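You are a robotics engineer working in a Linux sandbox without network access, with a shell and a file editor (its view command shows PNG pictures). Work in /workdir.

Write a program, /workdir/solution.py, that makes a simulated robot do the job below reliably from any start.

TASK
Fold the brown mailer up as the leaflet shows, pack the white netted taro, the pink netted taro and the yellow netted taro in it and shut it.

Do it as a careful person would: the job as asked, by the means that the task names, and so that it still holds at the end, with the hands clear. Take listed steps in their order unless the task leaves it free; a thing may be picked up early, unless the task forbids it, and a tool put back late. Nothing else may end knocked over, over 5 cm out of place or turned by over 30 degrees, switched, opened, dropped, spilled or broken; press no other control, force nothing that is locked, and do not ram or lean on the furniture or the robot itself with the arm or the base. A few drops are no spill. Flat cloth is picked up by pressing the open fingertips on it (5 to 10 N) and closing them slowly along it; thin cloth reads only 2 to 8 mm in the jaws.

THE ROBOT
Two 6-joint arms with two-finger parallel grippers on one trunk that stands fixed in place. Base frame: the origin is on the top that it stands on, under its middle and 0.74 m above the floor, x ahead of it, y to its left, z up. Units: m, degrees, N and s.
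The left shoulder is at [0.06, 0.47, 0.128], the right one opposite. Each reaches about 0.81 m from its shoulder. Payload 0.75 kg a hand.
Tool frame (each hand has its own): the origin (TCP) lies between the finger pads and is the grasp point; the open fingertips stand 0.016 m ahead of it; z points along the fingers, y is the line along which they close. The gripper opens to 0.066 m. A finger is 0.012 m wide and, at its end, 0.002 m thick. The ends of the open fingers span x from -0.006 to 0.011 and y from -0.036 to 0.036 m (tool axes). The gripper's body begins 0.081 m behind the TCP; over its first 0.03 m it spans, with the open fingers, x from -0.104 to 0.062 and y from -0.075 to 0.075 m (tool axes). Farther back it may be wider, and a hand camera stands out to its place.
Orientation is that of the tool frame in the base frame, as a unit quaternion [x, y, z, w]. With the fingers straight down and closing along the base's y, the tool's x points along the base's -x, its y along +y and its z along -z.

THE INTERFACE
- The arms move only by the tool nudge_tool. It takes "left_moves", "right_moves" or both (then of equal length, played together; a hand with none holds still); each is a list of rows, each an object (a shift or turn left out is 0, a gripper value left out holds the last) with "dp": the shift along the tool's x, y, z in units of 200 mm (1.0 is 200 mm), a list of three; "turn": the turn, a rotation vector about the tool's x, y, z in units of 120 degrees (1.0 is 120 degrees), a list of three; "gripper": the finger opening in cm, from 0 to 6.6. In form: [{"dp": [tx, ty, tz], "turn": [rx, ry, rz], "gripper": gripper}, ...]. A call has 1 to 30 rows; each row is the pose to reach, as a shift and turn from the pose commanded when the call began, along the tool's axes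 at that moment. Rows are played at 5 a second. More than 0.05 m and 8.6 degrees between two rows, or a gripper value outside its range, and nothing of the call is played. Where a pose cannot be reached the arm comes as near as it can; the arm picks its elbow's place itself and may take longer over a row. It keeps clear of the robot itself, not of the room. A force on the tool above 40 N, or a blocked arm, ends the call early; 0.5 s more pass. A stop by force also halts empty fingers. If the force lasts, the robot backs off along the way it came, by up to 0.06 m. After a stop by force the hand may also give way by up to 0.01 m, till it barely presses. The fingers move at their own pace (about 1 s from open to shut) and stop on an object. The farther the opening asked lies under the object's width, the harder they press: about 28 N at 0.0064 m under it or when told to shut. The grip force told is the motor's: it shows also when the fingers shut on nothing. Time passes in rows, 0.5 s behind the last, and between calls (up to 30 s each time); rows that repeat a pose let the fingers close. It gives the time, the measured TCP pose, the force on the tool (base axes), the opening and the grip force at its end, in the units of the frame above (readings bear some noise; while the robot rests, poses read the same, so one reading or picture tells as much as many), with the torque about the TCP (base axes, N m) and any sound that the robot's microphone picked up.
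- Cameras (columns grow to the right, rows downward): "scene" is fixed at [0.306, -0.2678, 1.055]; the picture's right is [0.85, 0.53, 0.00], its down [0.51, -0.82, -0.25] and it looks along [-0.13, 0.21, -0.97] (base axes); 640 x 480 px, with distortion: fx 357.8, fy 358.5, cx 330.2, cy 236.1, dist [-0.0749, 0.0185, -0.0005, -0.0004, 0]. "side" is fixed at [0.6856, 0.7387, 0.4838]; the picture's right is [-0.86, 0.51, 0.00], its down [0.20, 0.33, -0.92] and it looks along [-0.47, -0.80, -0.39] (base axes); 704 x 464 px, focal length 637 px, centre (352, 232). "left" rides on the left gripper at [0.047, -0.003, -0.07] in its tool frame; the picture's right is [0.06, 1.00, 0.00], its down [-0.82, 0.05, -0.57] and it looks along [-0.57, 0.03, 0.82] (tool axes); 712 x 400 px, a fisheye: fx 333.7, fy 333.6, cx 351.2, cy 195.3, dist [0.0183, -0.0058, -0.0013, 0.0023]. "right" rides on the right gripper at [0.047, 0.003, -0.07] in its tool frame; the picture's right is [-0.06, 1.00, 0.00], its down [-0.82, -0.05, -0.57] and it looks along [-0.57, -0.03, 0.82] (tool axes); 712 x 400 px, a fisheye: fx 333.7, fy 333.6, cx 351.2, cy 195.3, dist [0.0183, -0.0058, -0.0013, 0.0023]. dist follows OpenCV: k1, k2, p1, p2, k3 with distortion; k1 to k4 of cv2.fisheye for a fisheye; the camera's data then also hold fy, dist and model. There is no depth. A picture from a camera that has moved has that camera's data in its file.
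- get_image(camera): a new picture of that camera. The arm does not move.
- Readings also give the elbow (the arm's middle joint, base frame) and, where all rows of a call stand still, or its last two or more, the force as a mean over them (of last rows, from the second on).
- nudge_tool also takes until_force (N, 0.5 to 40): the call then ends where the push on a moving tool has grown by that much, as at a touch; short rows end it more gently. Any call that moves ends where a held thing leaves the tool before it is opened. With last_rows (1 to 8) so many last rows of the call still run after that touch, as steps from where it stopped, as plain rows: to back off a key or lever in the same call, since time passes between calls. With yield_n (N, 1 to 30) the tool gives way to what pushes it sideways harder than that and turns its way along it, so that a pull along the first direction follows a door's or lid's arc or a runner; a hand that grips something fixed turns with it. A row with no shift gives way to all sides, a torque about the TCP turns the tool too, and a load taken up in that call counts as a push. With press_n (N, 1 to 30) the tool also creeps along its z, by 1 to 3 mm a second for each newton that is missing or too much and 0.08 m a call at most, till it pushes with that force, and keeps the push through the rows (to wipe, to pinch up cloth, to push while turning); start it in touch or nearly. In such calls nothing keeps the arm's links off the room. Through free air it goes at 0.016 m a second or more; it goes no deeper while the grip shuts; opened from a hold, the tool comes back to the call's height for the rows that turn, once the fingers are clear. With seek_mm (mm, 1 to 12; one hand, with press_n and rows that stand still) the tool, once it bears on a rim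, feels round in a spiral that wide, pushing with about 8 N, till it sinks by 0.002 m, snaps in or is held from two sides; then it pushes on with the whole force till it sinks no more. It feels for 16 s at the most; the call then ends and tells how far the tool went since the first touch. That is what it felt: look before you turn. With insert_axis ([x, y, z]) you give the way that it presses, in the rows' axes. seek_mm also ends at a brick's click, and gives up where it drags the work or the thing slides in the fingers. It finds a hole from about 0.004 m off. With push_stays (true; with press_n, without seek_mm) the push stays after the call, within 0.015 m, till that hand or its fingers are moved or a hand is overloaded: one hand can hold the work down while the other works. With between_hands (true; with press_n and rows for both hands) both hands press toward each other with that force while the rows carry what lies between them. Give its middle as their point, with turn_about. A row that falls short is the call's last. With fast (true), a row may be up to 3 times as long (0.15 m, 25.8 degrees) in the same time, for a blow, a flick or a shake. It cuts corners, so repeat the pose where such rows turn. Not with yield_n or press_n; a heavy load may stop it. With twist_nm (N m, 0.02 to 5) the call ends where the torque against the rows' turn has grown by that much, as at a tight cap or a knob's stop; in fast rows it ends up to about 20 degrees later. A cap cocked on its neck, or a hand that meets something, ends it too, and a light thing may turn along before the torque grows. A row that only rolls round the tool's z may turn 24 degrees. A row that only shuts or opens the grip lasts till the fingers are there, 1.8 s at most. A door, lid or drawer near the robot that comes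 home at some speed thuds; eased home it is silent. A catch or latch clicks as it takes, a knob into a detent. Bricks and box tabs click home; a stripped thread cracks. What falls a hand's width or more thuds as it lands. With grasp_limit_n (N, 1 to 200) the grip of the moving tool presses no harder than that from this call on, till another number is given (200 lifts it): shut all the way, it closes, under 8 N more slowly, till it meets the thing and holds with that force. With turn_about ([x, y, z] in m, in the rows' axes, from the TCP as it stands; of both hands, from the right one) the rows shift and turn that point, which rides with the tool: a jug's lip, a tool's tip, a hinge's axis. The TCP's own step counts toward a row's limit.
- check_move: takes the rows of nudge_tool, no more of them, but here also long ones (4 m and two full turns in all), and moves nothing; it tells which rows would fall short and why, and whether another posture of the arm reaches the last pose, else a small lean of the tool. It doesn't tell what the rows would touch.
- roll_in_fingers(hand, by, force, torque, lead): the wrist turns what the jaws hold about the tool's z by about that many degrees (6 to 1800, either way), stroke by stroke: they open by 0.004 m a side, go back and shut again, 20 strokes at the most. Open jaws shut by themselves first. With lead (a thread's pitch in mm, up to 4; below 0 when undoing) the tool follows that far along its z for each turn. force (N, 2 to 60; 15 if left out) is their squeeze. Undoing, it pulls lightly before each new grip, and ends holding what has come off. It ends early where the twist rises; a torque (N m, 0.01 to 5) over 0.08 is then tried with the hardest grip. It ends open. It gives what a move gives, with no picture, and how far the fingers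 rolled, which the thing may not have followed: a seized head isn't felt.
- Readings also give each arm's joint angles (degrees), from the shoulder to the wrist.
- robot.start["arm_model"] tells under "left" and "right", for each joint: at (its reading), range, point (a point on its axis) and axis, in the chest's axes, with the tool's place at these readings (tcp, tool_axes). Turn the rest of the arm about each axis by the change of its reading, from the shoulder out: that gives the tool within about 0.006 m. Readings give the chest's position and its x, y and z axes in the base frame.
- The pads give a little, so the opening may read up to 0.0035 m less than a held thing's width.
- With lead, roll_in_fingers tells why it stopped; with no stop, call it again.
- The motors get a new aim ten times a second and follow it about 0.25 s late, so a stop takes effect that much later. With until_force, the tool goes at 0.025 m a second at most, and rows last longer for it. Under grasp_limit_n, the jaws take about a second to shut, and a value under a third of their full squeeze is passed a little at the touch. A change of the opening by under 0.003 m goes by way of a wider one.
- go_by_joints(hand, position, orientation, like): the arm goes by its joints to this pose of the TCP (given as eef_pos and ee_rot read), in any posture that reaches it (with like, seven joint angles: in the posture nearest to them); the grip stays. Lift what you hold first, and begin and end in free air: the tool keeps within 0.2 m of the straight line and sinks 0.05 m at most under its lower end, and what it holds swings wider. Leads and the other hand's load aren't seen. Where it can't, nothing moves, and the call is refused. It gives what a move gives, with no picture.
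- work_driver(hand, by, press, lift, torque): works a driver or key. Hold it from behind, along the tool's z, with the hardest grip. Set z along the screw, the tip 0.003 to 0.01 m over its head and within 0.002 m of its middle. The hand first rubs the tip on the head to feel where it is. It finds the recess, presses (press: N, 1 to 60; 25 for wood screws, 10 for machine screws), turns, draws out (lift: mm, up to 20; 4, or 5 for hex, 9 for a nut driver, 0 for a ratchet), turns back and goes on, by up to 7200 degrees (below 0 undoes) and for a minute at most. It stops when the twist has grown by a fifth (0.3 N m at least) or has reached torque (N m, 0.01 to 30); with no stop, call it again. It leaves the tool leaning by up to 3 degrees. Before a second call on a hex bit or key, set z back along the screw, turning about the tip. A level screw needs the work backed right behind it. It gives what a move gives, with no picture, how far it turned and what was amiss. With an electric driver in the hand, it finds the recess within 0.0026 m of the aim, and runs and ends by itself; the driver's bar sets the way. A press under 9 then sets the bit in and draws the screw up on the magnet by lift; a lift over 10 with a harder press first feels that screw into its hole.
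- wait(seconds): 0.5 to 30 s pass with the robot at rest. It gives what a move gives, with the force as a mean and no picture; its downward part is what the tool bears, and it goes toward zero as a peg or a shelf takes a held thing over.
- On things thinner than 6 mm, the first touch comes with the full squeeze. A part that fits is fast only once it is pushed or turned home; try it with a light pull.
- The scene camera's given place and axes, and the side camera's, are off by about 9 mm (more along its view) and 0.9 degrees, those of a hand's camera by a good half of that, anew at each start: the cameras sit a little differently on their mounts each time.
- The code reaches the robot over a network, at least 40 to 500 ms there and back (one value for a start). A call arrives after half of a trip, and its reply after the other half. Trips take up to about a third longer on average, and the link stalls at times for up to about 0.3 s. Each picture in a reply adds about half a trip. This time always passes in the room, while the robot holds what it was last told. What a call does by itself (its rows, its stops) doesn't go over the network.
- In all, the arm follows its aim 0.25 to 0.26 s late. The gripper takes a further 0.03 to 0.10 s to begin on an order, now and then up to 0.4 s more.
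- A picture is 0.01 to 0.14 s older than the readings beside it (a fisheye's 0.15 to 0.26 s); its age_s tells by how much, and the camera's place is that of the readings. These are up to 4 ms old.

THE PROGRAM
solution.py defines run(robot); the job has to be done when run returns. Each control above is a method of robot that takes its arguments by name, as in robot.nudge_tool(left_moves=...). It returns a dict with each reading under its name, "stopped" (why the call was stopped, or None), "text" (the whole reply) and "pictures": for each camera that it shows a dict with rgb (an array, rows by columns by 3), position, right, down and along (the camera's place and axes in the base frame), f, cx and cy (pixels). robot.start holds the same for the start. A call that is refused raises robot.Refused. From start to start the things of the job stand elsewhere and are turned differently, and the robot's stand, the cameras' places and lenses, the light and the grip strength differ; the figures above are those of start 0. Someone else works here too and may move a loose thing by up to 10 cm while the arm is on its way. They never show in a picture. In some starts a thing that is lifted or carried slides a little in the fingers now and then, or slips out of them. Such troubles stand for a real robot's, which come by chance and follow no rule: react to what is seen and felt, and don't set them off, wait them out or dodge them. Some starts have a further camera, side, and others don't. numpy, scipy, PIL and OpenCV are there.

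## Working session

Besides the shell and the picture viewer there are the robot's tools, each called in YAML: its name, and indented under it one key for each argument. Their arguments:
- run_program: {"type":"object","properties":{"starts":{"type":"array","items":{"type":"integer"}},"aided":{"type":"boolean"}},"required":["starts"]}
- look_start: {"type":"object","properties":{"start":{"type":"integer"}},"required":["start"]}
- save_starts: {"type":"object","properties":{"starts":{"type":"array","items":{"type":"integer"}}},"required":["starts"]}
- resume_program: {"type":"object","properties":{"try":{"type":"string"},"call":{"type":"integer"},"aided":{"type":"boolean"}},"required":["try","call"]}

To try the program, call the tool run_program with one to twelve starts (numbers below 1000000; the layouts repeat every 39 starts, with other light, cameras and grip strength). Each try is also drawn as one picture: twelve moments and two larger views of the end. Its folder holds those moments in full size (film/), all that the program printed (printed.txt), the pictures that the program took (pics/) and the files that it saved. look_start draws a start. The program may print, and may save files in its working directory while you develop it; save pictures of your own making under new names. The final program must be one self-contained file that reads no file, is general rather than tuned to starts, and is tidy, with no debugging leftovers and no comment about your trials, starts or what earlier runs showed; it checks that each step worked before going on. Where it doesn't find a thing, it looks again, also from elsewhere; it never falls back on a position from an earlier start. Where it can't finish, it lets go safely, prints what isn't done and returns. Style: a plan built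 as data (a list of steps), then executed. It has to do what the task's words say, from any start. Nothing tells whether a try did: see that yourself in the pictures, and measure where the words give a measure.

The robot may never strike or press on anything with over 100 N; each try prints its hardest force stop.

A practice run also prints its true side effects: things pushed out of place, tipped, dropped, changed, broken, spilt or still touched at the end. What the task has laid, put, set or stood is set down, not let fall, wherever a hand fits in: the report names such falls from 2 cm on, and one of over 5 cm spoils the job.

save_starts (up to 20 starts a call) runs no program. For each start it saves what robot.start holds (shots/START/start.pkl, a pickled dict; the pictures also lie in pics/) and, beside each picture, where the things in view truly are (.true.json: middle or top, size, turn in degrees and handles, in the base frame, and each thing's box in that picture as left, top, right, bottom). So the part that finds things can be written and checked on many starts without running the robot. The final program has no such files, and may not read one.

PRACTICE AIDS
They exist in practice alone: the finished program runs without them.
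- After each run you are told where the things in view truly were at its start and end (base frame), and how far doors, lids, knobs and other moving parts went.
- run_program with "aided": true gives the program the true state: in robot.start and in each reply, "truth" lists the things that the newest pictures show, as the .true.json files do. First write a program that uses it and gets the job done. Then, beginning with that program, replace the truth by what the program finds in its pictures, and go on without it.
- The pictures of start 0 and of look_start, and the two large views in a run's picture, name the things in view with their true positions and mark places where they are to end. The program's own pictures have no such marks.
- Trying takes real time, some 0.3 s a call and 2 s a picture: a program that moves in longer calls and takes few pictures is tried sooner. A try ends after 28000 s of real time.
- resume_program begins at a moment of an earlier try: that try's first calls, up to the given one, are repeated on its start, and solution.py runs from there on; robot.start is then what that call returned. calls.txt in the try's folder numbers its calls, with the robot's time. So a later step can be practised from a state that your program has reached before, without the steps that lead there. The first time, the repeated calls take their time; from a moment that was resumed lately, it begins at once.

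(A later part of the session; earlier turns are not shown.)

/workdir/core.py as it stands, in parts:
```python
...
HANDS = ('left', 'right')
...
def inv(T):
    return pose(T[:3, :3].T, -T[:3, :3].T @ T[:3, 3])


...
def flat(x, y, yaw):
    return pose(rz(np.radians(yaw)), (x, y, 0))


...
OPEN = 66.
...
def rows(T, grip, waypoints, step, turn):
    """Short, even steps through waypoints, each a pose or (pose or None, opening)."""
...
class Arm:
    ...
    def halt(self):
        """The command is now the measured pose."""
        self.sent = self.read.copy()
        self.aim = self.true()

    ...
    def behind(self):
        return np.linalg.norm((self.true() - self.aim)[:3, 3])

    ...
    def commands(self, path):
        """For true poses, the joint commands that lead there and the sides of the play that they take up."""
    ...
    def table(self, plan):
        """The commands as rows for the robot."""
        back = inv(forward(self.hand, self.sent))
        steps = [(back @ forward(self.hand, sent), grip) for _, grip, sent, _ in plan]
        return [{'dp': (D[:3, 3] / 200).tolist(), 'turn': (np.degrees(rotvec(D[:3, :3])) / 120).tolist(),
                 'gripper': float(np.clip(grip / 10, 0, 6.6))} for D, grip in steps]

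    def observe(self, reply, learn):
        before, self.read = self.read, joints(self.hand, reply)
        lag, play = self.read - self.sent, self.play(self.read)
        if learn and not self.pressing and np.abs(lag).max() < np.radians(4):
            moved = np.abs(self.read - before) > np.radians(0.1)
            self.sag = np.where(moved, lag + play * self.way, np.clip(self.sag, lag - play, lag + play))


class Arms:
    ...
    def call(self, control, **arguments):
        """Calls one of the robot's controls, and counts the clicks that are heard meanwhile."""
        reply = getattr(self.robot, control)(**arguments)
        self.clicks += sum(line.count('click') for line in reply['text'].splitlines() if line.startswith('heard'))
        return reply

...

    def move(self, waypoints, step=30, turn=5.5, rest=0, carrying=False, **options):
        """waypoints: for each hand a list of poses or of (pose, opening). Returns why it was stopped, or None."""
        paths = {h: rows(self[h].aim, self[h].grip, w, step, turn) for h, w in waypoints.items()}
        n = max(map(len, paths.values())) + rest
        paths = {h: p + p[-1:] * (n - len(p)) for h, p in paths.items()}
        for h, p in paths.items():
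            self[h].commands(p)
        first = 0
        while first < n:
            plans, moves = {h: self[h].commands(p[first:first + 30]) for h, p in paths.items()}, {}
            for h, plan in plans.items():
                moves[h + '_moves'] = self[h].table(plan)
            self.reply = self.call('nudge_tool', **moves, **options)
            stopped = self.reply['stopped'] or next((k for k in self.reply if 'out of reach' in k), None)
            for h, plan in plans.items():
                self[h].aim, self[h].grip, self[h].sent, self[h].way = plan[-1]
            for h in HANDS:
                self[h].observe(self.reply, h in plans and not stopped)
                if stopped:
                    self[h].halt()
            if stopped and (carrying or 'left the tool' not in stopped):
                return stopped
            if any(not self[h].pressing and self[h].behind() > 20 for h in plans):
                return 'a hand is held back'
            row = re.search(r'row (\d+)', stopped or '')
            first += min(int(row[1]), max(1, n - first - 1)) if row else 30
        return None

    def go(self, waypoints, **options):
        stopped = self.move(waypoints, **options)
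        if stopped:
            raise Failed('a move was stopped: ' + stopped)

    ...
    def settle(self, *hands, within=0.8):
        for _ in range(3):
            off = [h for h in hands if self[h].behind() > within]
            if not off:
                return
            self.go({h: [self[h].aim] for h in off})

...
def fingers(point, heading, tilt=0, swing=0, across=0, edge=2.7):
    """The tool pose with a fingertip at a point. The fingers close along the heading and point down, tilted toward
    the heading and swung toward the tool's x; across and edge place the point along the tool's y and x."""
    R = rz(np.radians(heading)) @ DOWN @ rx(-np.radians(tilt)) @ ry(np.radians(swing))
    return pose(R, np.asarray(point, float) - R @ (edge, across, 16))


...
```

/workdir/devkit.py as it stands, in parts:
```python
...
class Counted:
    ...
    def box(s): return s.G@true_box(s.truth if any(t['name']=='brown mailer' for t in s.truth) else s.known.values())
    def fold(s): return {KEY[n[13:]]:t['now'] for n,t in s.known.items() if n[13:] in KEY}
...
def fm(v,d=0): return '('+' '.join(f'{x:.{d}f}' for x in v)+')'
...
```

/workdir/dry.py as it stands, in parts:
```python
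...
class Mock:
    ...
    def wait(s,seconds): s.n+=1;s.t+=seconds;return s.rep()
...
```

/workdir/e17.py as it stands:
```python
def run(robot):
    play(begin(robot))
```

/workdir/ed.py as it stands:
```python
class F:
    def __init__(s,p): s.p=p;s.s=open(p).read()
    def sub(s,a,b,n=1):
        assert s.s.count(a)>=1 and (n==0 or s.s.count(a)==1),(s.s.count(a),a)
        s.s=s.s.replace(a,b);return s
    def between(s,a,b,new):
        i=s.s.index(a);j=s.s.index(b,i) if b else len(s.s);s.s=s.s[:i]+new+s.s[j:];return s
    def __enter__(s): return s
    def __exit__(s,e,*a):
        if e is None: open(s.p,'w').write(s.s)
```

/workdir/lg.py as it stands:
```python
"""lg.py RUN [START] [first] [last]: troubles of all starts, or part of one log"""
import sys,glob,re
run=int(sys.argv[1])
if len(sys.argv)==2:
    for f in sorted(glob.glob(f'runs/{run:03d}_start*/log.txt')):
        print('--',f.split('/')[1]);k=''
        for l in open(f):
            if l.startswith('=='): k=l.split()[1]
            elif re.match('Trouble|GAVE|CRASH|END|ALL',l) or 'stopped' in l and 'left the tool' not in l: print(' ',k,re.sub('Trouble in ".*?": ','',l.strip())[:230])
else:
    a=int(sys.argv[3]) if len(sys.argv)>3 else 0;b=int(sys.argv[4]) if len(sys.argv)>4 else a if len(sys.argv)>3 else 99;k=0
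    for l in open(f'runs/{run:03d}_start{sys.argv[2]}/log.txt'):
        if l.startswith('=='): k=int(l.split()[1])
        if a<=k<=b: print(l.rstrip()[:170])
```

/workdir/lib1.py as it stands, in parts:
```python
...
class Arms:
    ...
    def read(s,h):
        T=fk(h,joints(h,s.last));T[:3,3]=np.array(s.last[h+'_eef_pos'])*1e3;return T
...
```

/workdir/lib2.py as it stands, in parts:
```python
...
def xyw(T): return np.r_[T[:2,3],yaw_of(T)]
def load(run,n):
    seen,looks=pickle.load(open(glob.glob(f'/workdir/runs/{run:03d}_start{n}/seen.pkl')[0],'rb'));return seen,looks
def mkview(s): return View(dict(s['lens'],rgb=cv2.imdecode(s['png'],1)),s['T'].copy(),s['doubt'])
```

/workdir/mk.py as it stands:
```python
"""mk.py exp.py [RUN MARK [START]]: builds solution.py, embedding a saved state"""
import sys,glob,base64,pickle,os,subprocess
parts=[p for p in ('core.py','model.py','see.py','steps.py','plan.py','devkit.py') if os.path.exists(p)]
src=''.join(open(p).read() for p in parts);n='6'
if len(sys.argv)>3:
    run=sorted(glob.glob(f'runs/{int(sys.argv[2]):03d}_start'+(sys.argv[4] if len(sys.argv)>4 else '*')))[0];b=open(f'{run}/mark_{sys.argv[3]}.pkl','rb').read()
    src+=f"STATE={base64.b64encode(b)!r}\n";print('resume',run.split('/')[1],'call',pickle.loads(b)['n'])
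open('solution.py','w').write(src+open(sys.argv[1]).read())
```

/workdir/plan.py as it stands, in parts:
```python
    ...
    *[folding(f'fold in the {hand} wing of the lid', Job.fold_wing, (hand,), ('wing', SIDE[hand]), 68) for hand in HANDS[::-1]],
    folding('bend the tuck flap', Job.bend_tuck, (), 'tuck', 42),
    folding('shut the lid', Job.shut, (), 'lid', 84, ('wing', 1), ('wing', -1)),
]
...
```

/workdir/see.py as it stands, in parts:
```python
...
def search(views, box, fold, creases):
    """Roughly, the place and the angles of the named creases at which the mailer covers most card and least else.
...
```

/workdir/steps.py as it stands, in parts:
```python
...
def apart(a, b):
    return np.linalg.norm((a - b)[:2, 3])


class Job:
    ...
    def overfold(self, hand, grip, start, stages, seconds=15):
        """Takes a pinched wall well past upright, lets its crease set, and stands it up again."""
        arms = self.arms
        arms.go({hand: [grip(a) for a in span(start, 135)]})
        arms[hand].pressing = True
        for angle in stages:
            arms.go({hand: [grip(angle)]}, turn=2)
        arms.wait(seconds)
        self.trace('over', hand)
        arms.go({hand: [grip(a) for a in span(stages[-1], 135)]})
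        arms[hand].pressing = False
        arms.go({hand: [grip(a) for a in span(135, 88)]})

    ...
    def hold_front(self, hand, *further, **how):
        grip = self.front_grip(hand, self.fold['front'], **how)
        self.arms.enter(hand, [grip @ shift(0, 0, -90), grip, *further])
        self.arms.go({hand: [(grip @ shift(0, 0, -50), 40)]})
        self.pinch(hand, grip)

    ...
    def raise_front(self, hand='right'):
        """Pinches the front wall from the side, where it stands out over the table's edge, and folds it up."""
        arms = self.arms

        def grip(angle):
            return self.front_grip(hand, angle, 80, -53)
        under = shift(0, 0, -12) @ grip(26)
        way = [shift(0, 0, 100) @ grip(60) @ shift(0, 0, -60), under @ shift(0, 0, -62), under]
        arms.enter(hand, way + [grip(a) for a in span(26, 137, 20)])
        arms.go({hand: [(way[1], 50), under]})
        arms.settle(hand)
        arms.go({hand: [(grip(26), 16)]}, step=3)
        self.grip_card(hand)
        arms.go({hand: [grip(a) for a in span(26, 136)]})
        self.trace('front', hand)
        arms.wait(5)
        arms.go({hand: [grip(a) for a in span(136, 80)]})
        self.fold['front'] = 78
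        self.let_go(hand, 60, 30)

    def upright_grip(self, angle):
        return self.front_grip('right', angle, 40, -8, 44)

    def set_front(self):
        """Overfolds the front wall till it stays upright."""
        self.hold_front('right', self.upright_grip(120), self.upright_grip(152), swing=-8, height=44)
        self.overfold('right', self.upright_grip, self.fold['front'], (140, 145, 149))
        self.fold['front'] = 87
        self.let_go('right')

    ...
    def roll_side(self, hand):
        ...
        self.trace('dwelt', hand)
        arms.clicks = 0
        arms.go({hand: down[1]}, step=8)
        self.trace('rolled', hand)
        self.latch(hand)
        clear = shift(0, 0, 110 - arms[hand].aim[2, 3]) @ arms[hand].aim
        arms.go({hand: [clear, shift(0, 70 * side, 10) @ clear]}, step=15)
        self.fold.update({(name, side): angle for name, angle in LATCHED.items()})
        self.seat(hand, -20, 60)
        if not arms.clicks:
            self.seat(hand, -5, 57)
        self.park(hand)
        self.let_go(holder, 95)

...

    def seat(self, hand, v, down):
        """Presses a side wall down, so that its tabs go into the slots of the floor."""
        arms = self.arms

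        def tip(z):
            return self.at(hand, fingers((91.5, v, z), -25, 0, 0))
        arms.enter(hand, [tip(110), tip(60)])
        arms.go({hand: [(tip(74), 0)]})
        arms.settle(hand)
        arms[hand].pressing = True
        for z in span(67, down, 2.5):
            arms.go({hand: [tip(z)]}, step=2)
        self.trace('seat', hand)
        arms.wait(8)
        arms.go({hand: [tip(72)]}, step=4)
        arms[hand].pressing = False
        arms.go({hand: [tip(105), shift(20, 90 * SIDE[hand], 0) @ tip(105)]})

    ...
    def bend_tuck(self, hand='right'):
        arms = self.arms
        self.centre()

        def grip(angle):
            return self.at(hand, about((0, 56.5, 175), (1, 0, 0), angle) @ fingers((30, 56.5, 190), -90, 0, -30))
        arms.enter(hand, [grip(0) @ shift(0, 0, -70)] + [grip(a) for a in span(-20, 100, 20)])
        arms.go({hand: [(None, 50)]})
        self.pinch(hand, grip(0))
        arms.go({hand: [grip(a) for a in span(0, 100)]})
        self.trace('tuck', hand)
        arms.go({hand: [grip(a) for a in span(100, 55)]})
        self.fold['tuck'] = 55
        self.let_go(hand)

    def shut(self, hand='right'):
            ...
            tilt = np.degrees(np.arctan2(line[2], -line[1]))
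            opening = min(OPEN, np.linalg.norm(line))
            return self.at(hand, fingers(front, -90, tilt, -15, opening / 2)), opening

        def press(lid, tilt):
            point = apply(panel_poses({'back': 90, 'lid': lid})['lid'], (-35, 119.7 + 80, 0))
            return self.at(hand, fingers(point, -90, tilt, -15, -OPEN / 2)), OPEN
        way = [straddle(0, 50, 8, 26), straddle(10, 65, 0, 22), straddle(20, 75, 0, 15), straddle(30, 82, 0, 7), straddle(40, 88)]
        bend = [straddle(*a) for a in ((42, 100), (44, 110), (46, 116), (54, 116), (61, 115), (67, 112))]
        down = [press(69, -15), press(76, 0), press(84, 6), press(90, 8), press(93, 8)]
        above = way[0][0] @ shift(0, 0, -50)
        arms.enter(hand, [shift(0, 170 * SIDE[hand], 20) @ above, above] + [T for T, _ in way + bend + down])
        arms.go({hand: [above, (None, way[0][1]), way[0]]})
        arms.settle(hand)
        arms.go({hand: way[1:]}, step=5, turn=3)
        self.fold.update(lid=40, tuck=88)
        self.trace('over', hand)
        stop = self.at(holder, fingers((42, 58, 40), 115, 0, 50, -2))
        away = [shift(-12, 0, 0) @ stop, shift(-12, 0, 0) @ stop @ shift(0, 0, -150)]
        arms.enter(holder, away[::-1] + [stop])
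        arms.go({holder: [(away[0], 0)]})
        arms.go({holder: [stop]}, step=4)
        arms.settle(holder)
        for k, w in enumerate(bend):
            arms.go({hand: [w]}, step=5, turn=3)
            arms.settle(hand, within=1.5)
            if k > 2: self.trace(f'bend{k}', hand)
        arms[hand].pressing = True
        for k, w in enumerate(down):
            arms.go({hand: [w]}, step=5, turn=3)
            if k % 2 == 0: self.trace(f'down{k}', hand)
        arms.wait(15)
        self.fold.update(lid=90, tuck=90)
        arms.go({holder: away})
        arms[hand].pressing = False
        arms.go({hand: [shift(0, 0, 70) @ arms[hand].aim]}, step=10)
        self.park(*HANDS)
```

```bash
cd /workdir && for s in 1 7 16 19; do echo "--- $s"; python lg.py 49 $s 16 17 | grep -v "under\|dwelt" | cut -c1-110; done
```

```text
--- 1
== 16 roll over and lock the right side wall
[look (253 -2 90) #444] d(-1 0 -0)
[rolled #459] d(0 -4 0) i-=110 t-=70 |e(2 -1 2) F(7 -3 0) g9
   #460 stopped stopped in row 1 (right hand): the held thing left the tool; the commanded pose is now the mea
[squeezed #462] d(-1 -3 -0) i-=101 t-=80 |e(0 1 0) F(-3 3 0) g9
[stroke #465] d(0 -3 0) |e(1 -1 3) F(-1 -0 3) g9
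[stroke #468] d(0 -3 0) |e(1 -1 6) F(-1 2 7) g9
   #469 heard: click, click
[stroke #471] d(0 -3 0) |e(2 -1 8) F(-0 1 9) g9
[opened #475] d(-1 -3 -0) |e(-0 -2 3) F(-2 2 -0) g30
[seat #484] d(0 -3 -0) |e(3 -0 6) F(-1 0 9) g0
[look (256 -1 90) #501] d(-0 0 -0) i-=98
== 17 roll over and lock the left side wall
[look (260 2 90) #512] d(1 0 -0) t1
[rolled #527] d(-1 -0 -1) t+=71 i+=110 |e(-2 0 3) F(-8 -3 1) g10
   #528 stopped stopped in row 1 (left hand): the held thing left the tool; the commanded pose is now the meas
[squeezed #530] d(-1 1 -1) t+=80 i+=100 |e(-1 -0 -0) F(1 1 0) g9
   #532 heard: click, click
[stroke #533] d(-2 0 -0) |e(-2 0 5) F(-3 1 6) g9
[opened #537] d(-1 0 -0) |e(1 -3 4) F(5 4 0) g30
[seat #547] d(-1 1 -1) t+=87 i+=92 |e(-1 -1 5) F(-1 -0 14) g0
[look (260 -0 90) #564] d(0 0 -0)
--- 7
== 16 roll over and lock the right side wall
[look (249 0 92) #453] d(-0 0 0) back=90
[rolled #468] d(-1 -4 1) i-=110 t-=70 |e(3 0 4) F(6 -4 3) g17
   #469 stopped stopped in row 1 (right hand): the held thing left the tool; the commanded pose is now the mea
   #470 heard: click, click
[squeezed #471] d(-2 -4 0) i-=99 t-=81 |e(-1 1 -0) F(-2 1 0) g9
[opened #475] d(-1 -4 0) |e(-0 -2 2) F(-5 3 1) g30
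[seat #483] d(-1 -4 0) i-=92 t-=87 |e(1 0 5) F(-0 -1 12) g0
[look (253 -1 92) !i-+8 !t--7 #500] d(-1 -0 -0)
== 17 roll over and lock the left side wall
[look (253 2 92) !i-+8 !t--7 #512] d(0 1 -0) t1
[rolled #527] d(-0 1 0) t1 t+=71 i+=104 |e(-2 2 3) F(-7 -2 1) g14
[squeezed #530] d(-0 0 0) |e(-2 2 2) F(-1 3 15) g13
[stroke #533] d(-0 -0 0) i+=109 |e(-0 0 -4) F(-3 2 8) g12
[stroke #536] d(0 -0 0) |e(0 0 -4) F(0 2 12) g10
[stroke #539] d(0 -0 0) |e(0 0 -1) F(-1 2 15) g10
[stroke #542] d(0 -0 0) |e(0 -0 2) F(1 3 20) g10
[squeezed #548] d(1 2 0) |e(2 -0 -3) F(-2 -3 1) g9
[stroke #551] d(1 3 1) |e(1 1 -1) F(-0 -1 2) g9
[stroke #554] d(1 3 1) |e(1 1 2) F(0 -1 8) g9
[stroke #557] d(0 3 0) t+=74 |e(1 0 5) F(2 -0 11) g9
   #559 heard: click, click
[stroke #560] d(0 3 0) t+=80 i+=100 |e(0 0 7) F(2 -0 14) g8
[opened #564] d(1 3 0) |e(0 -0 2) F(0 -1 -3) g30
[seat #574] d(1 3 1) |e(-2 -0 4) F(-1 0 9) g0
[look (252 2 92) !i-+8 !t--7 #591] d(-0 -1 0)
--- 16
== 16 roll over and lock the right side wall
[look (255 -11 90) #447] d(-1 1 -0) t1
   #461 stopped stopped in row 3 (right hand): the held thing left the tool; the commanded pose is now the mea
[rolled #463] d(1 0 1) i-=100 t-=80 |e(2 1 3) F(2 1 0) g12
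[squeezed #466] d(0 0 -0) |e(2 0 -0) F(7 -3 4) g8
[stroke #469] d(0 1 -0) |e(2 0 2) F(-0 2 16) g8
[stroke #472] d(0 1 -0) |e(2 0 5) F(2 -1 20) g8
[stroke #475] d(1 1 0) |e(2 0 8) F(-1 1 24) g8
[stroke #478] d(1 1 1) |e(2 -0 10) F(-0 1 24) g8
[squeezed #484] d(-2 0 0) t1 i-=97 t-=83 |e(-1 -0 -1) F(2 2 0) g9
[stroke #487] d(-1 -0 -0) |e(0 -1 0) F(3 3 7) g9
[stroke #490] d(-1 -0 -0) |e(0 -1 3) F(3 2 13) g9
[stroke #493] d(-1 -0 -0) |e(1 -1 6) F(2 2 18) g9
[stroke #496] d(-1 -0 -0) |e(1 -1 9) F(1 3 22) g9
[squeezed #502] d(-3 1 -0) t1 |e(-1 0 -1) F(-2 1 -0) g8
[stroke #505] d(-0 2 -1) |e(1 1 -0) F(3 -1 6) g8
[stroke #508] d(0 2 -0) |e(1 1 2) F(-0 -1 12) g8
[stroke #511] d(0 2 -0) |e(2 1 5) F(-2 0 18) g8
[stroke #514] d(0 2 -0) |e(2 1 8) F(-1 -0 19) g8
[squeezed #520] d(-1 1 0) t1 |e(0 0 0) F(3 -1 -0) g9
[stroke #523] d(-1 1 -0) |e(1 1 2) F(2 0 4) g9
[stroke #526] d(0 1 -0) |e(1 0 4) F(1 2 8) g9
[stroke #529] d(0 1 -0) |e(1 0 7) F(-1 2 13) g9
[stroke #532] d(0 1 -0) |e(2 0 10) F(-1 2 18) g9
[opened #537] d(-0 1 0) |e(-1 -2 -1) F(1 -1 1) g30
[seat #547] d(1 1 0) |e(1 -0 5) F(1 -1 10) g0
[seat #560] d(1 1 1) i-=91 t-=89 |e(1 1 8) F(-1 1 16) g0
[look (255 -9 91) !i-+8 !t--8 #577] d(-1 0 -0)
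== 17 roll over and lock the left side wall
[look (247 -2 91) !i-+8 !t--8 #597] d(-0 -1 0)
[look (249 -0 90) !i-+8 !t--8 #609] d(0 -1 -0)
   #623 stopped stopped in row 3 (left hand): the held thing left the tool; the commanded pose is now the meas
   #624 stopped stopped in row 1 (left hand): the held thing left the tool; the commanded pose is now the meas
[rolled #625] d(-0 -6 0) i+=100 t+=79 |e(0 0 0) F(-2 -0 0) g12
   #627 heard: click, click
[squeezed #628] d(-0 -6 0) |e(1 -0 -0) F(0 -0 -0) g9
[opened #632] d(-0 -6 0) |e(-1 -1 2) F(-1 -1 2) g30
[seat #642] d(-0 -6 0) |e(0 -0 6) F(1 1 9) g0
[look (253 -1 91) !i-+8 !t--8 #659] d(-0 -0 -0)
--- 19
== 16 roll over and lock the right side wall
[look (244 2 91) #455] d(-1 0 -0) back=90
[rolled #470] d(-1 -3 1) i-=105 t-=70 |e(2 0 2) F(8 -2 0) g14
[squeezed #473] d(-1 -2 1) |e(1 1 1) F(-4 4 6) g12
[stroke #476] d(-1 -2 1) i-=109 |e(-0 0 1) F(0 -1 12) g10
[stroke #479] d(-1 -2 1) |e(0 0 3) F(1 1 13) g10
[stroke #482] d(-1 -2 1) i-=103 t-=77 |e(-0 -0 2) F(0 1 12) g9
[stroke #485] d(-1 -2 1) |e(-0 -0 5) F(-2 0 15) g9
   #486 heard: click, click
[opened #489] d(-3 -2 1) i-=100 |e(-4 -2 -4) F(2 -1 -3) g30
[seat #498] d(-2 -2 1) |e(2 -1 5) F(2 -2 11) g0
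[look (246 0 92) #515] d(-0 -1 -0)
== 17 roll over and lock the left side wall
[look (246 2 92) #526] d(0 -0 -0)
[rolled #541] d(0 -4 -0) t+=70 i+=105 |e(-2 1 3) F(-5 -3 2) g13
[squeezed #544] d(1 -5 -0) |e(-1 1 1) F(3 5 9) g12
[stroke #547] d(1 -5 -0) i+=108 |e(-1 0 -2) F(-2 1 11) g11
[stroke #550] d(1 -5 -0) |e(-0 -0 -1) F(-1 2 10) g11
[stroke #553] d(1 -5 -0) |e(-0 -1 -1) F(-2 2 12) g10
[stroke #556] d(1 -5 -0) |e(-0 -1 2) F(-1 2 15) g10
[squeezed #562] d(3 -3 0) t2 lid=3 |e(2 -1 -1) F(3 0 -5) g9
[stroke #565] d(1 -2 0) |e(1 -1 -0) F(0 -0 2) g9
[stroke #568] d(1 -2 0) t+=77 i+=103 |e(1 -1 2) F(1 -2 8) g9
   #570 heard: click, click
[stroke #571] d(1 -2 0) t+=80 i+=100 |e(1 -1 4) F(1 -0 10) g9
[opened #575] d(1 -1 -0) |e(-3 1 2) F(-2 -1 -3) g30
[seat #582] d(1 -1 -0) |e(-2 0 4) F(-1 0 10) g0
[look (247 3 92) #599] d(0 0 -0)
```

```bash
cd /workdir && for s in 1 16 19; do echo "--- $s"; python lg.py 49 $s 23 24 | grep -v END| cut -c1-120; done; python lg.py 49 16 16 | head -8; grep -n -i "click" runs/049_start16/calls.txt | head; sed -n 458,464p runs/049_start16/calls.txt | cut -c1-200; python lg.py 49 1 1 7; python lg.py 49 1 18 20
```

```text
--- 1
== 23 bend the tuck flap
[tuck #847] d(1 17 -1) lid=12 tuck=88 |e(2 -3 -3) F(-0 -1 2) g2
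[look (229 -0 91) #859] d(-0 -0 -0) lid=2 tuck=44
== 24 shut the lid
[look (245 -1 90) #879] d(-0 0 -0)
[over #886] d(-1 3 0) back=91 w+=88 lid=42 tuck=72 w-=88 |e(1 -5 3) F(-6 3 2) g54
[bend3 #906] d(1 -5 -4) lid=51 tuck=126 |e(1 -2 -2) F(1 1 2) g44
[bend4 #911] d(3 -4 -4) lid=57 tuck=120 |e(0 0 -0) F(-6 3 2) g41
[bend5 #913] d(3 -4 -4) lid=63 |e(-0 -0 1) F(-10 6 2) g42
[down0 #915] d(3 -5 -4) tuck=100 |e(4 7 4) F(9 -4 3) g66
[down2 #918] d(3 -6 -4) lid=79 tuck=97 |e(3 5 4) F(7 -4 3) g66
[down4 #921] d(3 -6 -4) lid=91 tuck=88 |e(2 4 2) F(1 1 7) g66
[look (251 2 87) !lid-5 !w--10 #936] d(-0 0 0)
ALL DONE
--- 16
== 23 bend the tuck flap
[tuck #869] d(1 13 -1) lid=10 tuck=90 |e(1 -5 -3) F(0 -1 3) g2
[look (238 -1 93) !i-+8 !t--8 !w--8 #881] d(0 -0 -0) lid=2 tuck=46
== 24 shut the lid
[over #888] d(-0 -1 -1) w+=88 back=91 lid=39 w-=88 tuck=80 |e(-0 -5 3) F(-5 2 1) g53
   #903 stopped stopped in row 2 (right hand): the held thing left the tool; the commanded pose is now the measured one
[bend3 #912] d(0 1 -3) lid=53 tuck=114 |e(-1 -1 -1) F(-10 3 1) g40
[bend4 #914] d(0 1 -3) lid=59 |e(-0 -1 1) F(-9 5 2) g40
[bend5 #917] d(1 1 -3) lid=66 |e(1 1 -1) F(10 -7 0) g42
[down0 #919] d(1 1 -3) lid=61 tuck=101 |e(5 12 4) F(7 -5 3) g66
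[down2 #922] d(2 -1 -4) lid=79 tuck=97 |e(5 8 5) F(8 -3 3) g66
[down4 #925] d(2 -1 -4) lid=90 tuck=90 |e(4 8 4) F(1 -1 5) g66
[look (238 -0 89) !i-+8 !t--8 !lid-5 !w--12 #940] d(-1 -0 -0)
ALL DONE
--- 19
== 23 bend the tuck flap
[tuck #809] d(0 17 -1) lid=10 tuck=90 |e(1 -2 -2) F(-1 1 3) g2
[look (231 3 92) #821] d(-0 -0 0) lid=2 tuck=45
== 24 shut the lid
[look (247 -0 90) #840] d(-0 -0 0)
[over #847] d(0 -0 -0) w-=88 lid=39 tuck=79 |e(-0 -3 4) F(-5 2 1) g53
[bend3 #866] d(0 -3 -1) lid=50 w+=88 tuck=123 |e(0 1 -1) F(2 -2 6) g41
[bend4 #871] d(1 -5 -1) lid=56 |e(1 0 1) F(-5 5 3) g41
[bend5 #875] d(2 -6 -1) lid=64 |e(1 -0 -0) F(10 -8 1) g42
[down0 #877] d(2 -7 -2) lid=61 tuck=100 |e(3 8 2) F(10 -5 3) g66
[down2 #880] d(2 -7 -2) lid=78 tuck=97 |e(2 7 4) F(8 -4 3) g66
[down4 #883] d(2 -7 -2) lid=91 tuck=88 |e(2 6 3) F(2 -0 5) g66
[look (253 1 89) !lid-5 !w+-14 #898] d(0 -0 -0)
ALL DONE
== 16 roll over and lock the right side wall
[look (255 -11 90) #447] d(-1 1 -0) t1
[under #455] d(4 3 0) t9 |e(-2 -2 0) F(-3 4 1) g0
[dwelt #460] d(2 1 1) fe-=89 i-=65 t-=95 o-=89 |e(-1 2 -3) F(-2 2 1) g34
   #461 stopped stopped in row 3 (right hand): the held thing left the tool; the commanded pose is now the measured one
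[rolled #463] d(1 0 1) i-=100 t-=80 |e(2 1 3) F(2 1 0) g12
[squeezed #466] d(0 0 -0) |e(2 0 -0) F(7 -3 4) g8
[stroke #469] d(0 1 -0) |e(2 0 2) F(-0 2 16) g8
458 794.8 s nudge_tool
459 799.6 s wait
460 799.8 s get_image
461 801.8 s nudge_tool
462 802.8 s nudge_tool
463 803.0 s get_image
464 804.1 s nudge_tool
== 1 find the white taro
[look (244 27 62) #80] d(0 -0 -0)
== 2 find the pink taro
[look (244 27 62) #88] d(0 -0 -0)
== 3 find the yellow taro
[look (244 27 62) #96] d(-0 -0 -0)
== 4 move the white taro out of the way
   white 0.82 err(-0 2 7)
   white 0.79 err(-0 2 7)
[gripped 0 #113] d(-0 0 0) |e(-1 -1 1) F(2 -0 0) g40
[down #118] d(-0 -0 -0) |e(0 -1 0) F(-0 0 5) g40
   white 0.86 err(-0 1 1)
[look (244 27 62) #131] d(0 -0 -0)
== 5 move the pink taro out of the way
== 6 move the yellow taro out of the way
   yellow 0.98 err(1 -1 -3)
   yellow 0.98 err(1 -1 -3)
[gripped 0 #148] d(0 -0 0) |e(-1 -1 2) F(-1 -2 -0) g42
[down #152] d(-0 -0 -0) |e(-1 0 2) F(2 -1 13) g41
   yellow 0.99 err(1 2 0)
[look (244 27 62) #165] d(0 -0 -0)
== 7 slide the mailer to the table's edge
[dragged #174] d(2 20 -9) |e(-5 -3 6) F(4 4 11) g9 |e(10 10 7) F(-4 9 11) g9
[look (319 -0 83) #188] d(-0 -0 -0)
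[dragged #195] d(3 3 -3) |e(-1 -5 6) F(-4 -5 2) g8 |e(4 6 7) F(-7 10 11) g7
[look (333 1 88) #209] d(-0 -0 -0)
== 18 pack the white taro
[look (246 1 90) #584] d(0 0 0)
   white 0.82 err(-1 0 7)
   white 0.81 err(1 1 7)
[gripped 0 #601] d(0 0 0) |e(-3 2 -2) F(-2 0 -1) g39
[look (246 0 90) #606] d(0 0 -0)
[down #612] d(0 0 -0) |e(0 0 1) F(0 -1 2) g39
   white 0.89 err(1 1 2)
[look (248 1 89) #626] d(-0 0 -0)
== 19 pack the pink taro
   pink 0.94 err(0 1 -1)
   pink 0.94 err(0 1 -1)
[gripped 60 #670] d(-0 0 -0) |e(-0 2 0) F(-1 0 1) g51
[down #675] d(-0 0 -0) |e(1 0 0) F(0 -1 4) g51
   pink 0.95 err(2 1 11)
   pink 0.94 err(-1 1 -1)
   pink 0.94 err(-1 1 -1)
[gripped 0 #697] d(-0 0 -0) |e(-1 -1 0) F(2 -1 1) g38
[look (248 1 90) #702] d(0 0 -0)
[down #708] d(0 0 -0) |e(-0 -0 2) F(1 -1 5) g38
   pink 0.98 err(4 2 12)
[look (248 1 89) #722] d(-0 -0 -0)
== 20 pack the yellow taro
   yellow 0.98 err(2 0 0)
   yellow 0.99 err(2 0 0)
[gripped 0 #739] d(-0 -0 -0) |e(0 0 1) F(2 -0 0) g42
[look (248 1 90) #744] d(-0 0 0)
[down #752] d(-0 0 0) |e(0 1 0) F(2 1 4) g42
   yellow 0.99 err(5 -2 1)
[look (250 1 90) #766] d(0 0 -0)
```

```bash
cd /workdir && cat > jumps.py <<'E'
import sys
from lib2 import *
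for f in sorted(glob.glob(f'runs/{int(sys.argv[1]):03d}_start*/seen.pkl')):
    seen,looks=pickle.load(open(f,'rb'));log=open(f.replace('seen.pkl','log.txt')).read()
    held=[int(x) for x in re.findall(r'gripped \d+ #(\d+)',log)];prev={};pn=0;out=[]
    for s in seen:
        for c,T in s['taros'].items():
            if c in prev and apart(T,prev[c])>15 and s['n']<(held[-1] if held else 1e9) and not any(pn-12<=h<=s['n'] for h in held): out.append(f"{c}#{pn}-{s['n']}{fm(xyw(prev[c]))}>{fm(xyw(T))}")
            prev[c]=T
        pn=s['n']
    print(f.split('/')[1],' '.join(out)[:600])
E
python jumps.py 49; sed -n 1,60p dry.py
```

```text
049_start1 
049_start16 
049_start19 
049_start29 
049_start6 
049_start7 
"""dry run of solution.py on a kinematic mock: catches joint limits, table and hand-hand clearance"""
import base64,sys,pickle,numpy as np,io,contextlib,os,cv2,inspect
from dev import truth,start
import lib1 as L
def grid(x,y,z,d=9): return np.stack(np.meshgrid(*[np.linspace(a,b,int((b-a)/d)+2) for a,b in (x,y,z)]),-1).reshape(-1,3)
PARTS=(((-104,-61),(-21,21),(-125,-85)),((-61,-25),(-21,21),(-115,-90)),((-14,18),(-75,75),(-112,-81)),((35,62),(-16,16),(-90,-66)),((-25,25),(-30,30),(-260,-112)))
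BODY=np.vstack([grid(*p) for p in PARTS]);COARSE=np.vstack([grid(*p,30) for p in PARTS])
def fing(g): return np.array([(x,s*(g/2+t),z) for s in(-1,1) for z in np.linspace(16,-80,13) for k in[(16-z)/70] for x in(-2.3-11*min(k,1),7.7+20*min(k,1)) for t in(0,2+22*k)])
LOW=[]
class Mock:
    class Refused(Exception): pass
    def __init__(s,n,rep=None):
        s.start=dict(rep or start(n));s.start['truth']=list(truth(n).values());s.last=dict(s.start);s.n=0
        s.q={h:L.joints(h,s.start) for h in L.HANDS};s.g={h:s.start[h+'_opening']*1e3 for h in L.HANDS};s.t=s.start['clock']
        s.T={h:L.fk(h,s.q[h]) for h in L.HANDS}
        for h in L.HANDS: s.T[h][:3,3]=np.array(s.start[h+'_eef_pos'])*1e3
    def rep(s):
        r=dict(s.last);r['stopped']=None;r['clock']=round(s.t,1);r['text']=''
        for h in L.HANDS:
            q=s.q[h].copy()
            if h=='left': q[[0,3,5]]*=-1
            q[2]+=np.pi/2;q=np.degrees(q);r[h+'_joint angles']=[q[0],q[1],0,*q[2:]];r[h+'_eef_pos']=list(s.T[h][:3,3]/1e3);r[h+'_opening']=max(s.g[h],2,getattr(s,'lim',0))/1e3
        return r
    def begin(s):
        s.n+=1;s.worst=s.low=1e9;s.hits=set();s.where=[f.function for f in inspect.stack(0) if f.filename=='solution.py' and f.function not in('g','go','move','run','play','call','act','carry_out','went_well','<lambda>')][::-1];s.free='enter' in s.where or 'jump' in s.where
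    def check(s,M):
        J=G['Job'].last;T={h:G['corrected'](h,s.q[h],J.arms[h].error) for h in L.HANDS}
        C={h:L.app(T[h],np.vstack([COARSE,fing(s.g[h])[::3]])) for h in L.HANDS}
        s.worst=min(s.worst,np.sqrt(((C['left'][:,None]-C['right'][None])**2).sum(-1).min()))
        for h in M:
            s.low=min(s.low,C[h][:len(COARSE),2].min())
            if s.where[0] not in('pack','put_aside','fold_wing','shut'): LOW.append(C[h][C[h][:,2]<48])
            if J.box is None: continue
            D=L.app(T[h],np.vstack([BODY,fing(s.g[h])]) if s.free else BODY)
            for name,P in G['panel_poses'](J.fold).items():
                P=L.app(L.inv(J.box@P),D);o=np.array(G['PANELS'][name][3],np.float32);e=12*s.free;m=(np.abs(P[:,2]-1.5)<6+e)&(P[:,0]>o[:,0].min()-e)&(P[:,0]<o[:,0].max()+e)&(P[:,1]>o[:,1].min()-e)&(P[:,1]<o[:,1].max()+e)
                if any(cv2.pointPolygonTest(o,(float(p[0]),float(p[1])),True)>=-e for p in P[m]): s.hits.add((h,name))
    def end(s,M):
        if s.worst<18 or s.low<10 or s.hits: print(f'!! {s.n}','>'.join(s.where),f'apart {s.worst:.0f} low {s.low:.0f}',s.hits or '',file=sys.stderr)
        if V: print(s.n,'>'.join(s.where),{h:np.round(np.degrees(s.q[h])).astype(int).tolist() for h in M},round(s.worst),round(s.low),file=sys.stderr)
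        return s.rep()
    def nudge_tool(s,left_moves=None,right_moves=None,**kw):
        s.begin();M={h:m for h,m in(('left',left_moves),('right',right_moves)) if m};T0=dict(s.T)
        if 'grasp_limit_n' in kw: s.lim={8:9,12:9,15:40}.get(kw['grasp_limit_n'],0)
        for i in range(len(next(iter(M.values())))):
            for h,m in M.items():
                r=m[i];T=T0[h]@L.pose(L.spin(np.radians(np.array(r.get('turn',[0,0,0]))*120)),np.array(r.get('dp',[0,0,0]))*200)
                D=L.inv(s.T[h])@T
                if np.linalg.norm(D[:3,3])>50 or np.degrees(np.linalg.norm(L.rotvec(D[:3,:3])))>8.6: print('!! row too long',s.n,i,h,file=sys.stderr)
                s.T[h]=T;q=L.ik(h,T,s.q[h])
                if np.abs(q-s.q[h]).max()>0.5: print('!! joint jump',s.n,i,h,np.round(np.degrees(q)),file=sys.stderr)
                s.q[h]=q;s.g[h]=r.get('gripper',s.g[h]/10)*10
            s.check(M);s.t+=.2
        s.t+=.6;r=s.end(M);r['text']='heard: click' if 'latch' in s.where else '';return r
    def go_by_joints(s,hand,position,orientation,like):
        s.begin();s.T[hand]=L.pose(L.Rotation.from_quat(orientation).as_matrix(),np.array(position)*1e3);a=s.q[hand];b=L.ik(hand,s.T[hand],L.joints(hand,{hand+'_joint angles':like}))
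        if np.abs(a-b).max()>.1 and 'survey' not in s.where[0]: print('jump',s.n,'>'.join(s.where),hand,np.round(np.degrees(a)),np.round(np.degrees(b)),file=sys.stderr)
        for k in np.linspace(0,1,2+int(np.abs(a-b).max()*10)): s.q[hand]=a+(b-a)*k;s.check([hand])
        s.t+=3;return s.end([hand])
    def check_move(s,**k): s.n+=1;return dict(s.rep(),text='every row is in reach')
```

```bash
cd /workdir && cp steps.py steps_v4.py && cp core.py core_v4.py && python - <<'E'
from ed import F
with F('core.py') as f:
    f.between("    def move(self, waypoints","    def go(self, waypoints",'''    def move(self, waypoints, step=30, turn=5.5, carrying=False, **options):
        """waypoints: for each hand a list of poses or of (pose, opening). Returns why it was stopped, or None.
        Card that slides along the fingers counts as lost, so such a stop ends the move only when carrying."""
        for _ in range(12):
            paths = {h: rows(self[h].aim, self[h].grip, w, step, turn) for h, w in waypoints.items()}
            n = max(map(len, paths.values()))
            paths = {h: p + p[-1:] * (n - len(p)) for h, p in paths.items()}
            for h, p in paths.items():
                self[h].commands(p)
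            for first in range(0, n, 30):
                stopped = self.send({h: p[first:first + 30] for h, p in paths.items()}, options)
                if stopped:
                    break
            if not stopped or carrying or 'left the tool' not in stopped:
                break
            row = re.search(r'row (\\d+)', stopped)
            waypoints = {h: p[min(first + int(row[1]) - 1 if row else n, n - 1):] for h, p in paths.items()}
        return stopped

    def send(self, paths, options):
        plans = {h: self[h].commands(path) for h, path in paths.items()}
        self.reply = self.call('nudge_tool', **{h + '_moves': self[h].table(plan) for h, plan in plans.items()}, **options)
        stopped = self.reply['stopped'] or next((k for k in self.reply if 'out of reach' in k), None)
        for h, plan in plans.items():
            self[h].aim, self[h].grip, self[h].sent, self[h].way = plan[-1]
        for h in HANDS:
            self[h].observe(self.reply, h in plans and not stopped)
            if stopped:
                self[h].halt()
        if any(not self[h].pressing and self[h].behind() > 20 for h in plans):
            return 'a hand is held back'
        return stopped

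''')
with F('steps.py') as f:
    f.sub('''        self.hold_front('right', self.upright_grip(120), self.upright_grip(152), swing=-8, height=44)
''','''        near = flat(min(self.box[0, 3], 295), 0, 90)
        self.hold_front('right', *(near @ inv(self.box) @ self.upright_grip(a) for a in (90, 120, 152)), swing=-8, height=44)
        self.box = near
        self.arms.go({'right': [self.upright_grip(self.fold['front'])]}, step=10)
''')
    f.sub('''        self.seat(hand, -20, 60)
        if not arms.clicks:
            self.seat(hand, -5, 57)
''','''        self.seat(hand, -12, 56)
        if not arms.clicks:
            self.seat(hand, -5, 54)
''')
    f.sub('''        self.trace('tuck', hand)
''','''        arms.wait(5)
        self.trace('tuck', hand)
''')
    f.sub('''        def press(lid, tilt):''','''        def press(lid, tilt, opening=OPEN):''')
    f.sub('''-15, -OPEN / 2)), OPEN''','''-15, -opening / 2)), opening''')
    f.sub("(61, 115), (67, 112))]","(61, 115), (66, 113), (71, 111))]")
    f.sub("down = [press(69, -15), press(76, 0), press(84, 6), press(90, 8), press(93, 8)]","down = [press(75, -20, 48), press(80, -2), press(86, 6), press(91, 8), press(94, 8)]")
    f.sub("fingers((42, 58, 40), 115, 0, 50, -2)","fingers((42, 61, 40), 115, 0, 50, -2)")
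    f.sub('''        arms.settle(holder)
        for k, w in enumerate(bend):''','''        arms.settle(holder)
        self.trace('backed', holder)
        unloaded = arms[hand].sag
        for k, w in enumerate(bend):''')
    f.sub("""        arms[hand].pressing = True
        for k, w in enumerate(down):""","""        arms[hand].sag, arms[hand].pressing = unloaded, True
        for k, w in enumerate(down):""")
    f.sub("if k % 2 == 0: self.trace(f'down{k}', hand)","if k != 3: self.trace(f'down{k}', hand)")
with F('plan.py') as f:
    f.sub("'tuck', 42)","'tuck', 36)")
    f.sub("'lid', 84,","'lid', 82,")
E
grep -n "rest=" core.py steps.py; python mk.py e17.py; for n in 29 30; do OMP_NUM_THREADS=1 timeout 280 python dry.py $n 2>&1 | tail -22 & done; wait
```

```text
jump 98 raise_back>enter>jump left [ -2. -30.  40. -35.  81.  93.] [-63.  -4.  76.   0. -58.  86.]
jump 123 raise_back>let_go>park>jump_home>jump left [ -2. -30.  40. 145. -81. -87.] [ -2. -30.  40. -35.  81.  93.]
!! 217 roll_side>seat>send apart 27 low 156 {('right', ('wing', -1))}
!! 218 roll_side>seat>send apart 27 low 147 {('right', ('wing', -1))}
!! 219 roll_side>seat>send apart 27 low 145 {('right', ('wing', -1))}
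!! 220 roll_side>seat>send apart 27 low 142 {('right', ('wing', -1))}
!! 221 roll_side>seat>send apart 28 low 140 {('right', ('wing', -1))}
!! 222 roll_side>seat>send apart 28 low 138 {('right', ('wing', -1))}
!! 224 roll_side>seat>send apart 27 low 142 {('right', ('wing', -1))}
!! 255 roll_side>seat>send apart 27 low 156 {('left', ('wing', 1))}
!! 256 roll_side>seat>send apart 27 low 147 {('left', ('wing', 1))}
!! 257 roll_side>seat>send apart 27 low 145 {('left', ('wing', 1))}
!! 258 roll_side>seat>send apart 27 low 142 {('left', ('wing', 1))}
!! 259 roll_side>seat>send apart 28 low 140 {('left', ('wing', 1))}
!! 260 roll_side>seat>send apart 28 low 138 {('left', ('wing', 1))}
!! 262 roll_side>seat>send apart 27 low 142 {('left', ('wing', 1))}
jump 331 fold_wing>enter>jump right [  2. -30.  40.  35.  81. -93.] [ 40. -32.  66.  89.  44.  65.]
!! 379 shut>send apart 208 low 177 {('right', 'tuck')}
!! 392 shut>send apart 60 low 137 {('right', 'tuck')}
!! 393 shut>send apart 55 low 130 {('right', 'tuck'), ('right', 'lid')}
!! 394 shut>send apart 54 low 126 {('right', 'lid'), ('right', 'tuck')}
dry ok 403 calls 888 s
jump 83 raise_back>enter>jump left [ -2. -30.  40. -35.  81.  93.] [-63.  -4.  76.   0. -58.  86.]
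jump 108 raise_back>let_go>park>jump_home>jump left [ -2. -30.  40. 145. -81. -87.] [ -2. -30.  40. -35.  81.  93.]
!! 202 roll_side>seat>send apart 27 low 156 {('right', ('wing', -1))}
!! 203 roll_side>seat>send apart 27 low 147 {('right', ('wing', -1))}
!! 204 roll_side>seat>send apart 27 low 145 {('right', ('wing', -1))}
!! 205 roll_side>seat>send apart 27 low 142 {('right', ('wing', -1))}
!! 206 roll_side>seat>send apart 28 low 140 {('right', ('wing', -1))}
!! 207 roll_side>seat>send apart 28 low 138 {('right', ('wing', -1))}
!! 209 roll_side>seat>send apart 27 low 142 {('right', ('wing', -1))}
!! 240 roll_side>seat>send apart 27 low 156 {('left', ('wing', 1))}
!! 241 roll_side>seat>send apart 27 low 147 {('left', ('wing', 1))}
!! 242 roll_side>seat>send apart 27 low 145 {('left', ('wing', 1))}
!! 243 roll_side>seat>send apart 27 low 142 {('left', ('wing', 1))}
!! 244 roll_side>seat>send apart 28 low 140 {('left', ('wing', 1))}
!! 245 roll_side>seat>send apart 28 low 138 {('left', ('wing', 1))}
!! 247 roll_side>seat>send apart 27 low 142 {('left', ('wing', 1))}
jump 316 fold_wing>enter>jump right [  2. -30.  40.  35.  81. -93.] [ 40. -32.  66.  89.  44.  65.]
!! 364 shut>send apart 208 low 177 {('right', 'tuck')}
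!! 377 shut>send apart 60 low 137 {('right', 'tuck')}
!! 378 shut>send apart 55 low 130 {('right', 'tuck'), ('right', 'lid')}
!! 379 shut>send apart 54 low 126 {('right', 'tuck'), ('right', 'lid')}
dry ok 388 calls 863 s
```

```bash
cd /workdir && python - <<'E'
from ed import F
with F('steps.py') as f:
    f.sub("self.seat(hand, -12, 56)","self.seat(hand, 56)")
    f.sub("self.seat(hand, -5, 54)","self.seat(hand, 53)")
    f.sub("def seat(self, hand, v, down):","def seat(self, hand, down):")
    f.sub("fingers((91.5, v, z), -25, 0, 0)","fingers((92.5, -20, z), -25, 0, 0)")
E
python mk.py e17.py; OMP_NUM_THREADS=1 timeout 280 python dry.py 29 2>&1 | tail -22
```

```text
jump 61 raise_front>enter>jump right [  2. -30.  40.  35.  81. -93.] [  23.   20.    1. -119.  -77.  109.]
!! 62 raise_front>send apart 463 low -40 
!! 63 raise_front>send apart 464 low -37 
!! 64 raise_front>grip_card>send apart 466 low -28 
!! 65 raise_front>send apart 435 low -18 
jump 72 raise_front>let_go>park>jump_home>jump right [   2.  -30.   40. -145.  -81.   87.] [  2. -30.  40.  35.  81. -93.]
!! 82 set_front>overfold>send apart 297 low 7 {('right', 'back')}
jump 98 raise_back>enter>jump left [ -2. -30.  40. -35.  81.  93.] [-63.  -4.  76.   0. -58.  86.]
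jump 123 raise_back>let_go>park>jump_home>jump left [ -2. -30.  40. 145. -81. -87.] [ -2. -30.  40. -35.  81.  93.]
jump 331 fold_wing>enter>jump right [  2. -30.  40.  35.  81. -93.] [ 40. -32.  66.  89.  44.  65.]
!! 379 shut>send apart 208 low 177 {('right', 'tuck')}
!! 392 shut>send apart 60 low 137 {('right', 'tuck')}
!! 393 shut>send apart 55 low 130 {('right', 'tuck'), ('right', 'lid')}
!! 394 shut>send apart 54 low 126 {('right', 'tuck'), ('right', 'lid')}
dry ok 403 calls 888 s
```

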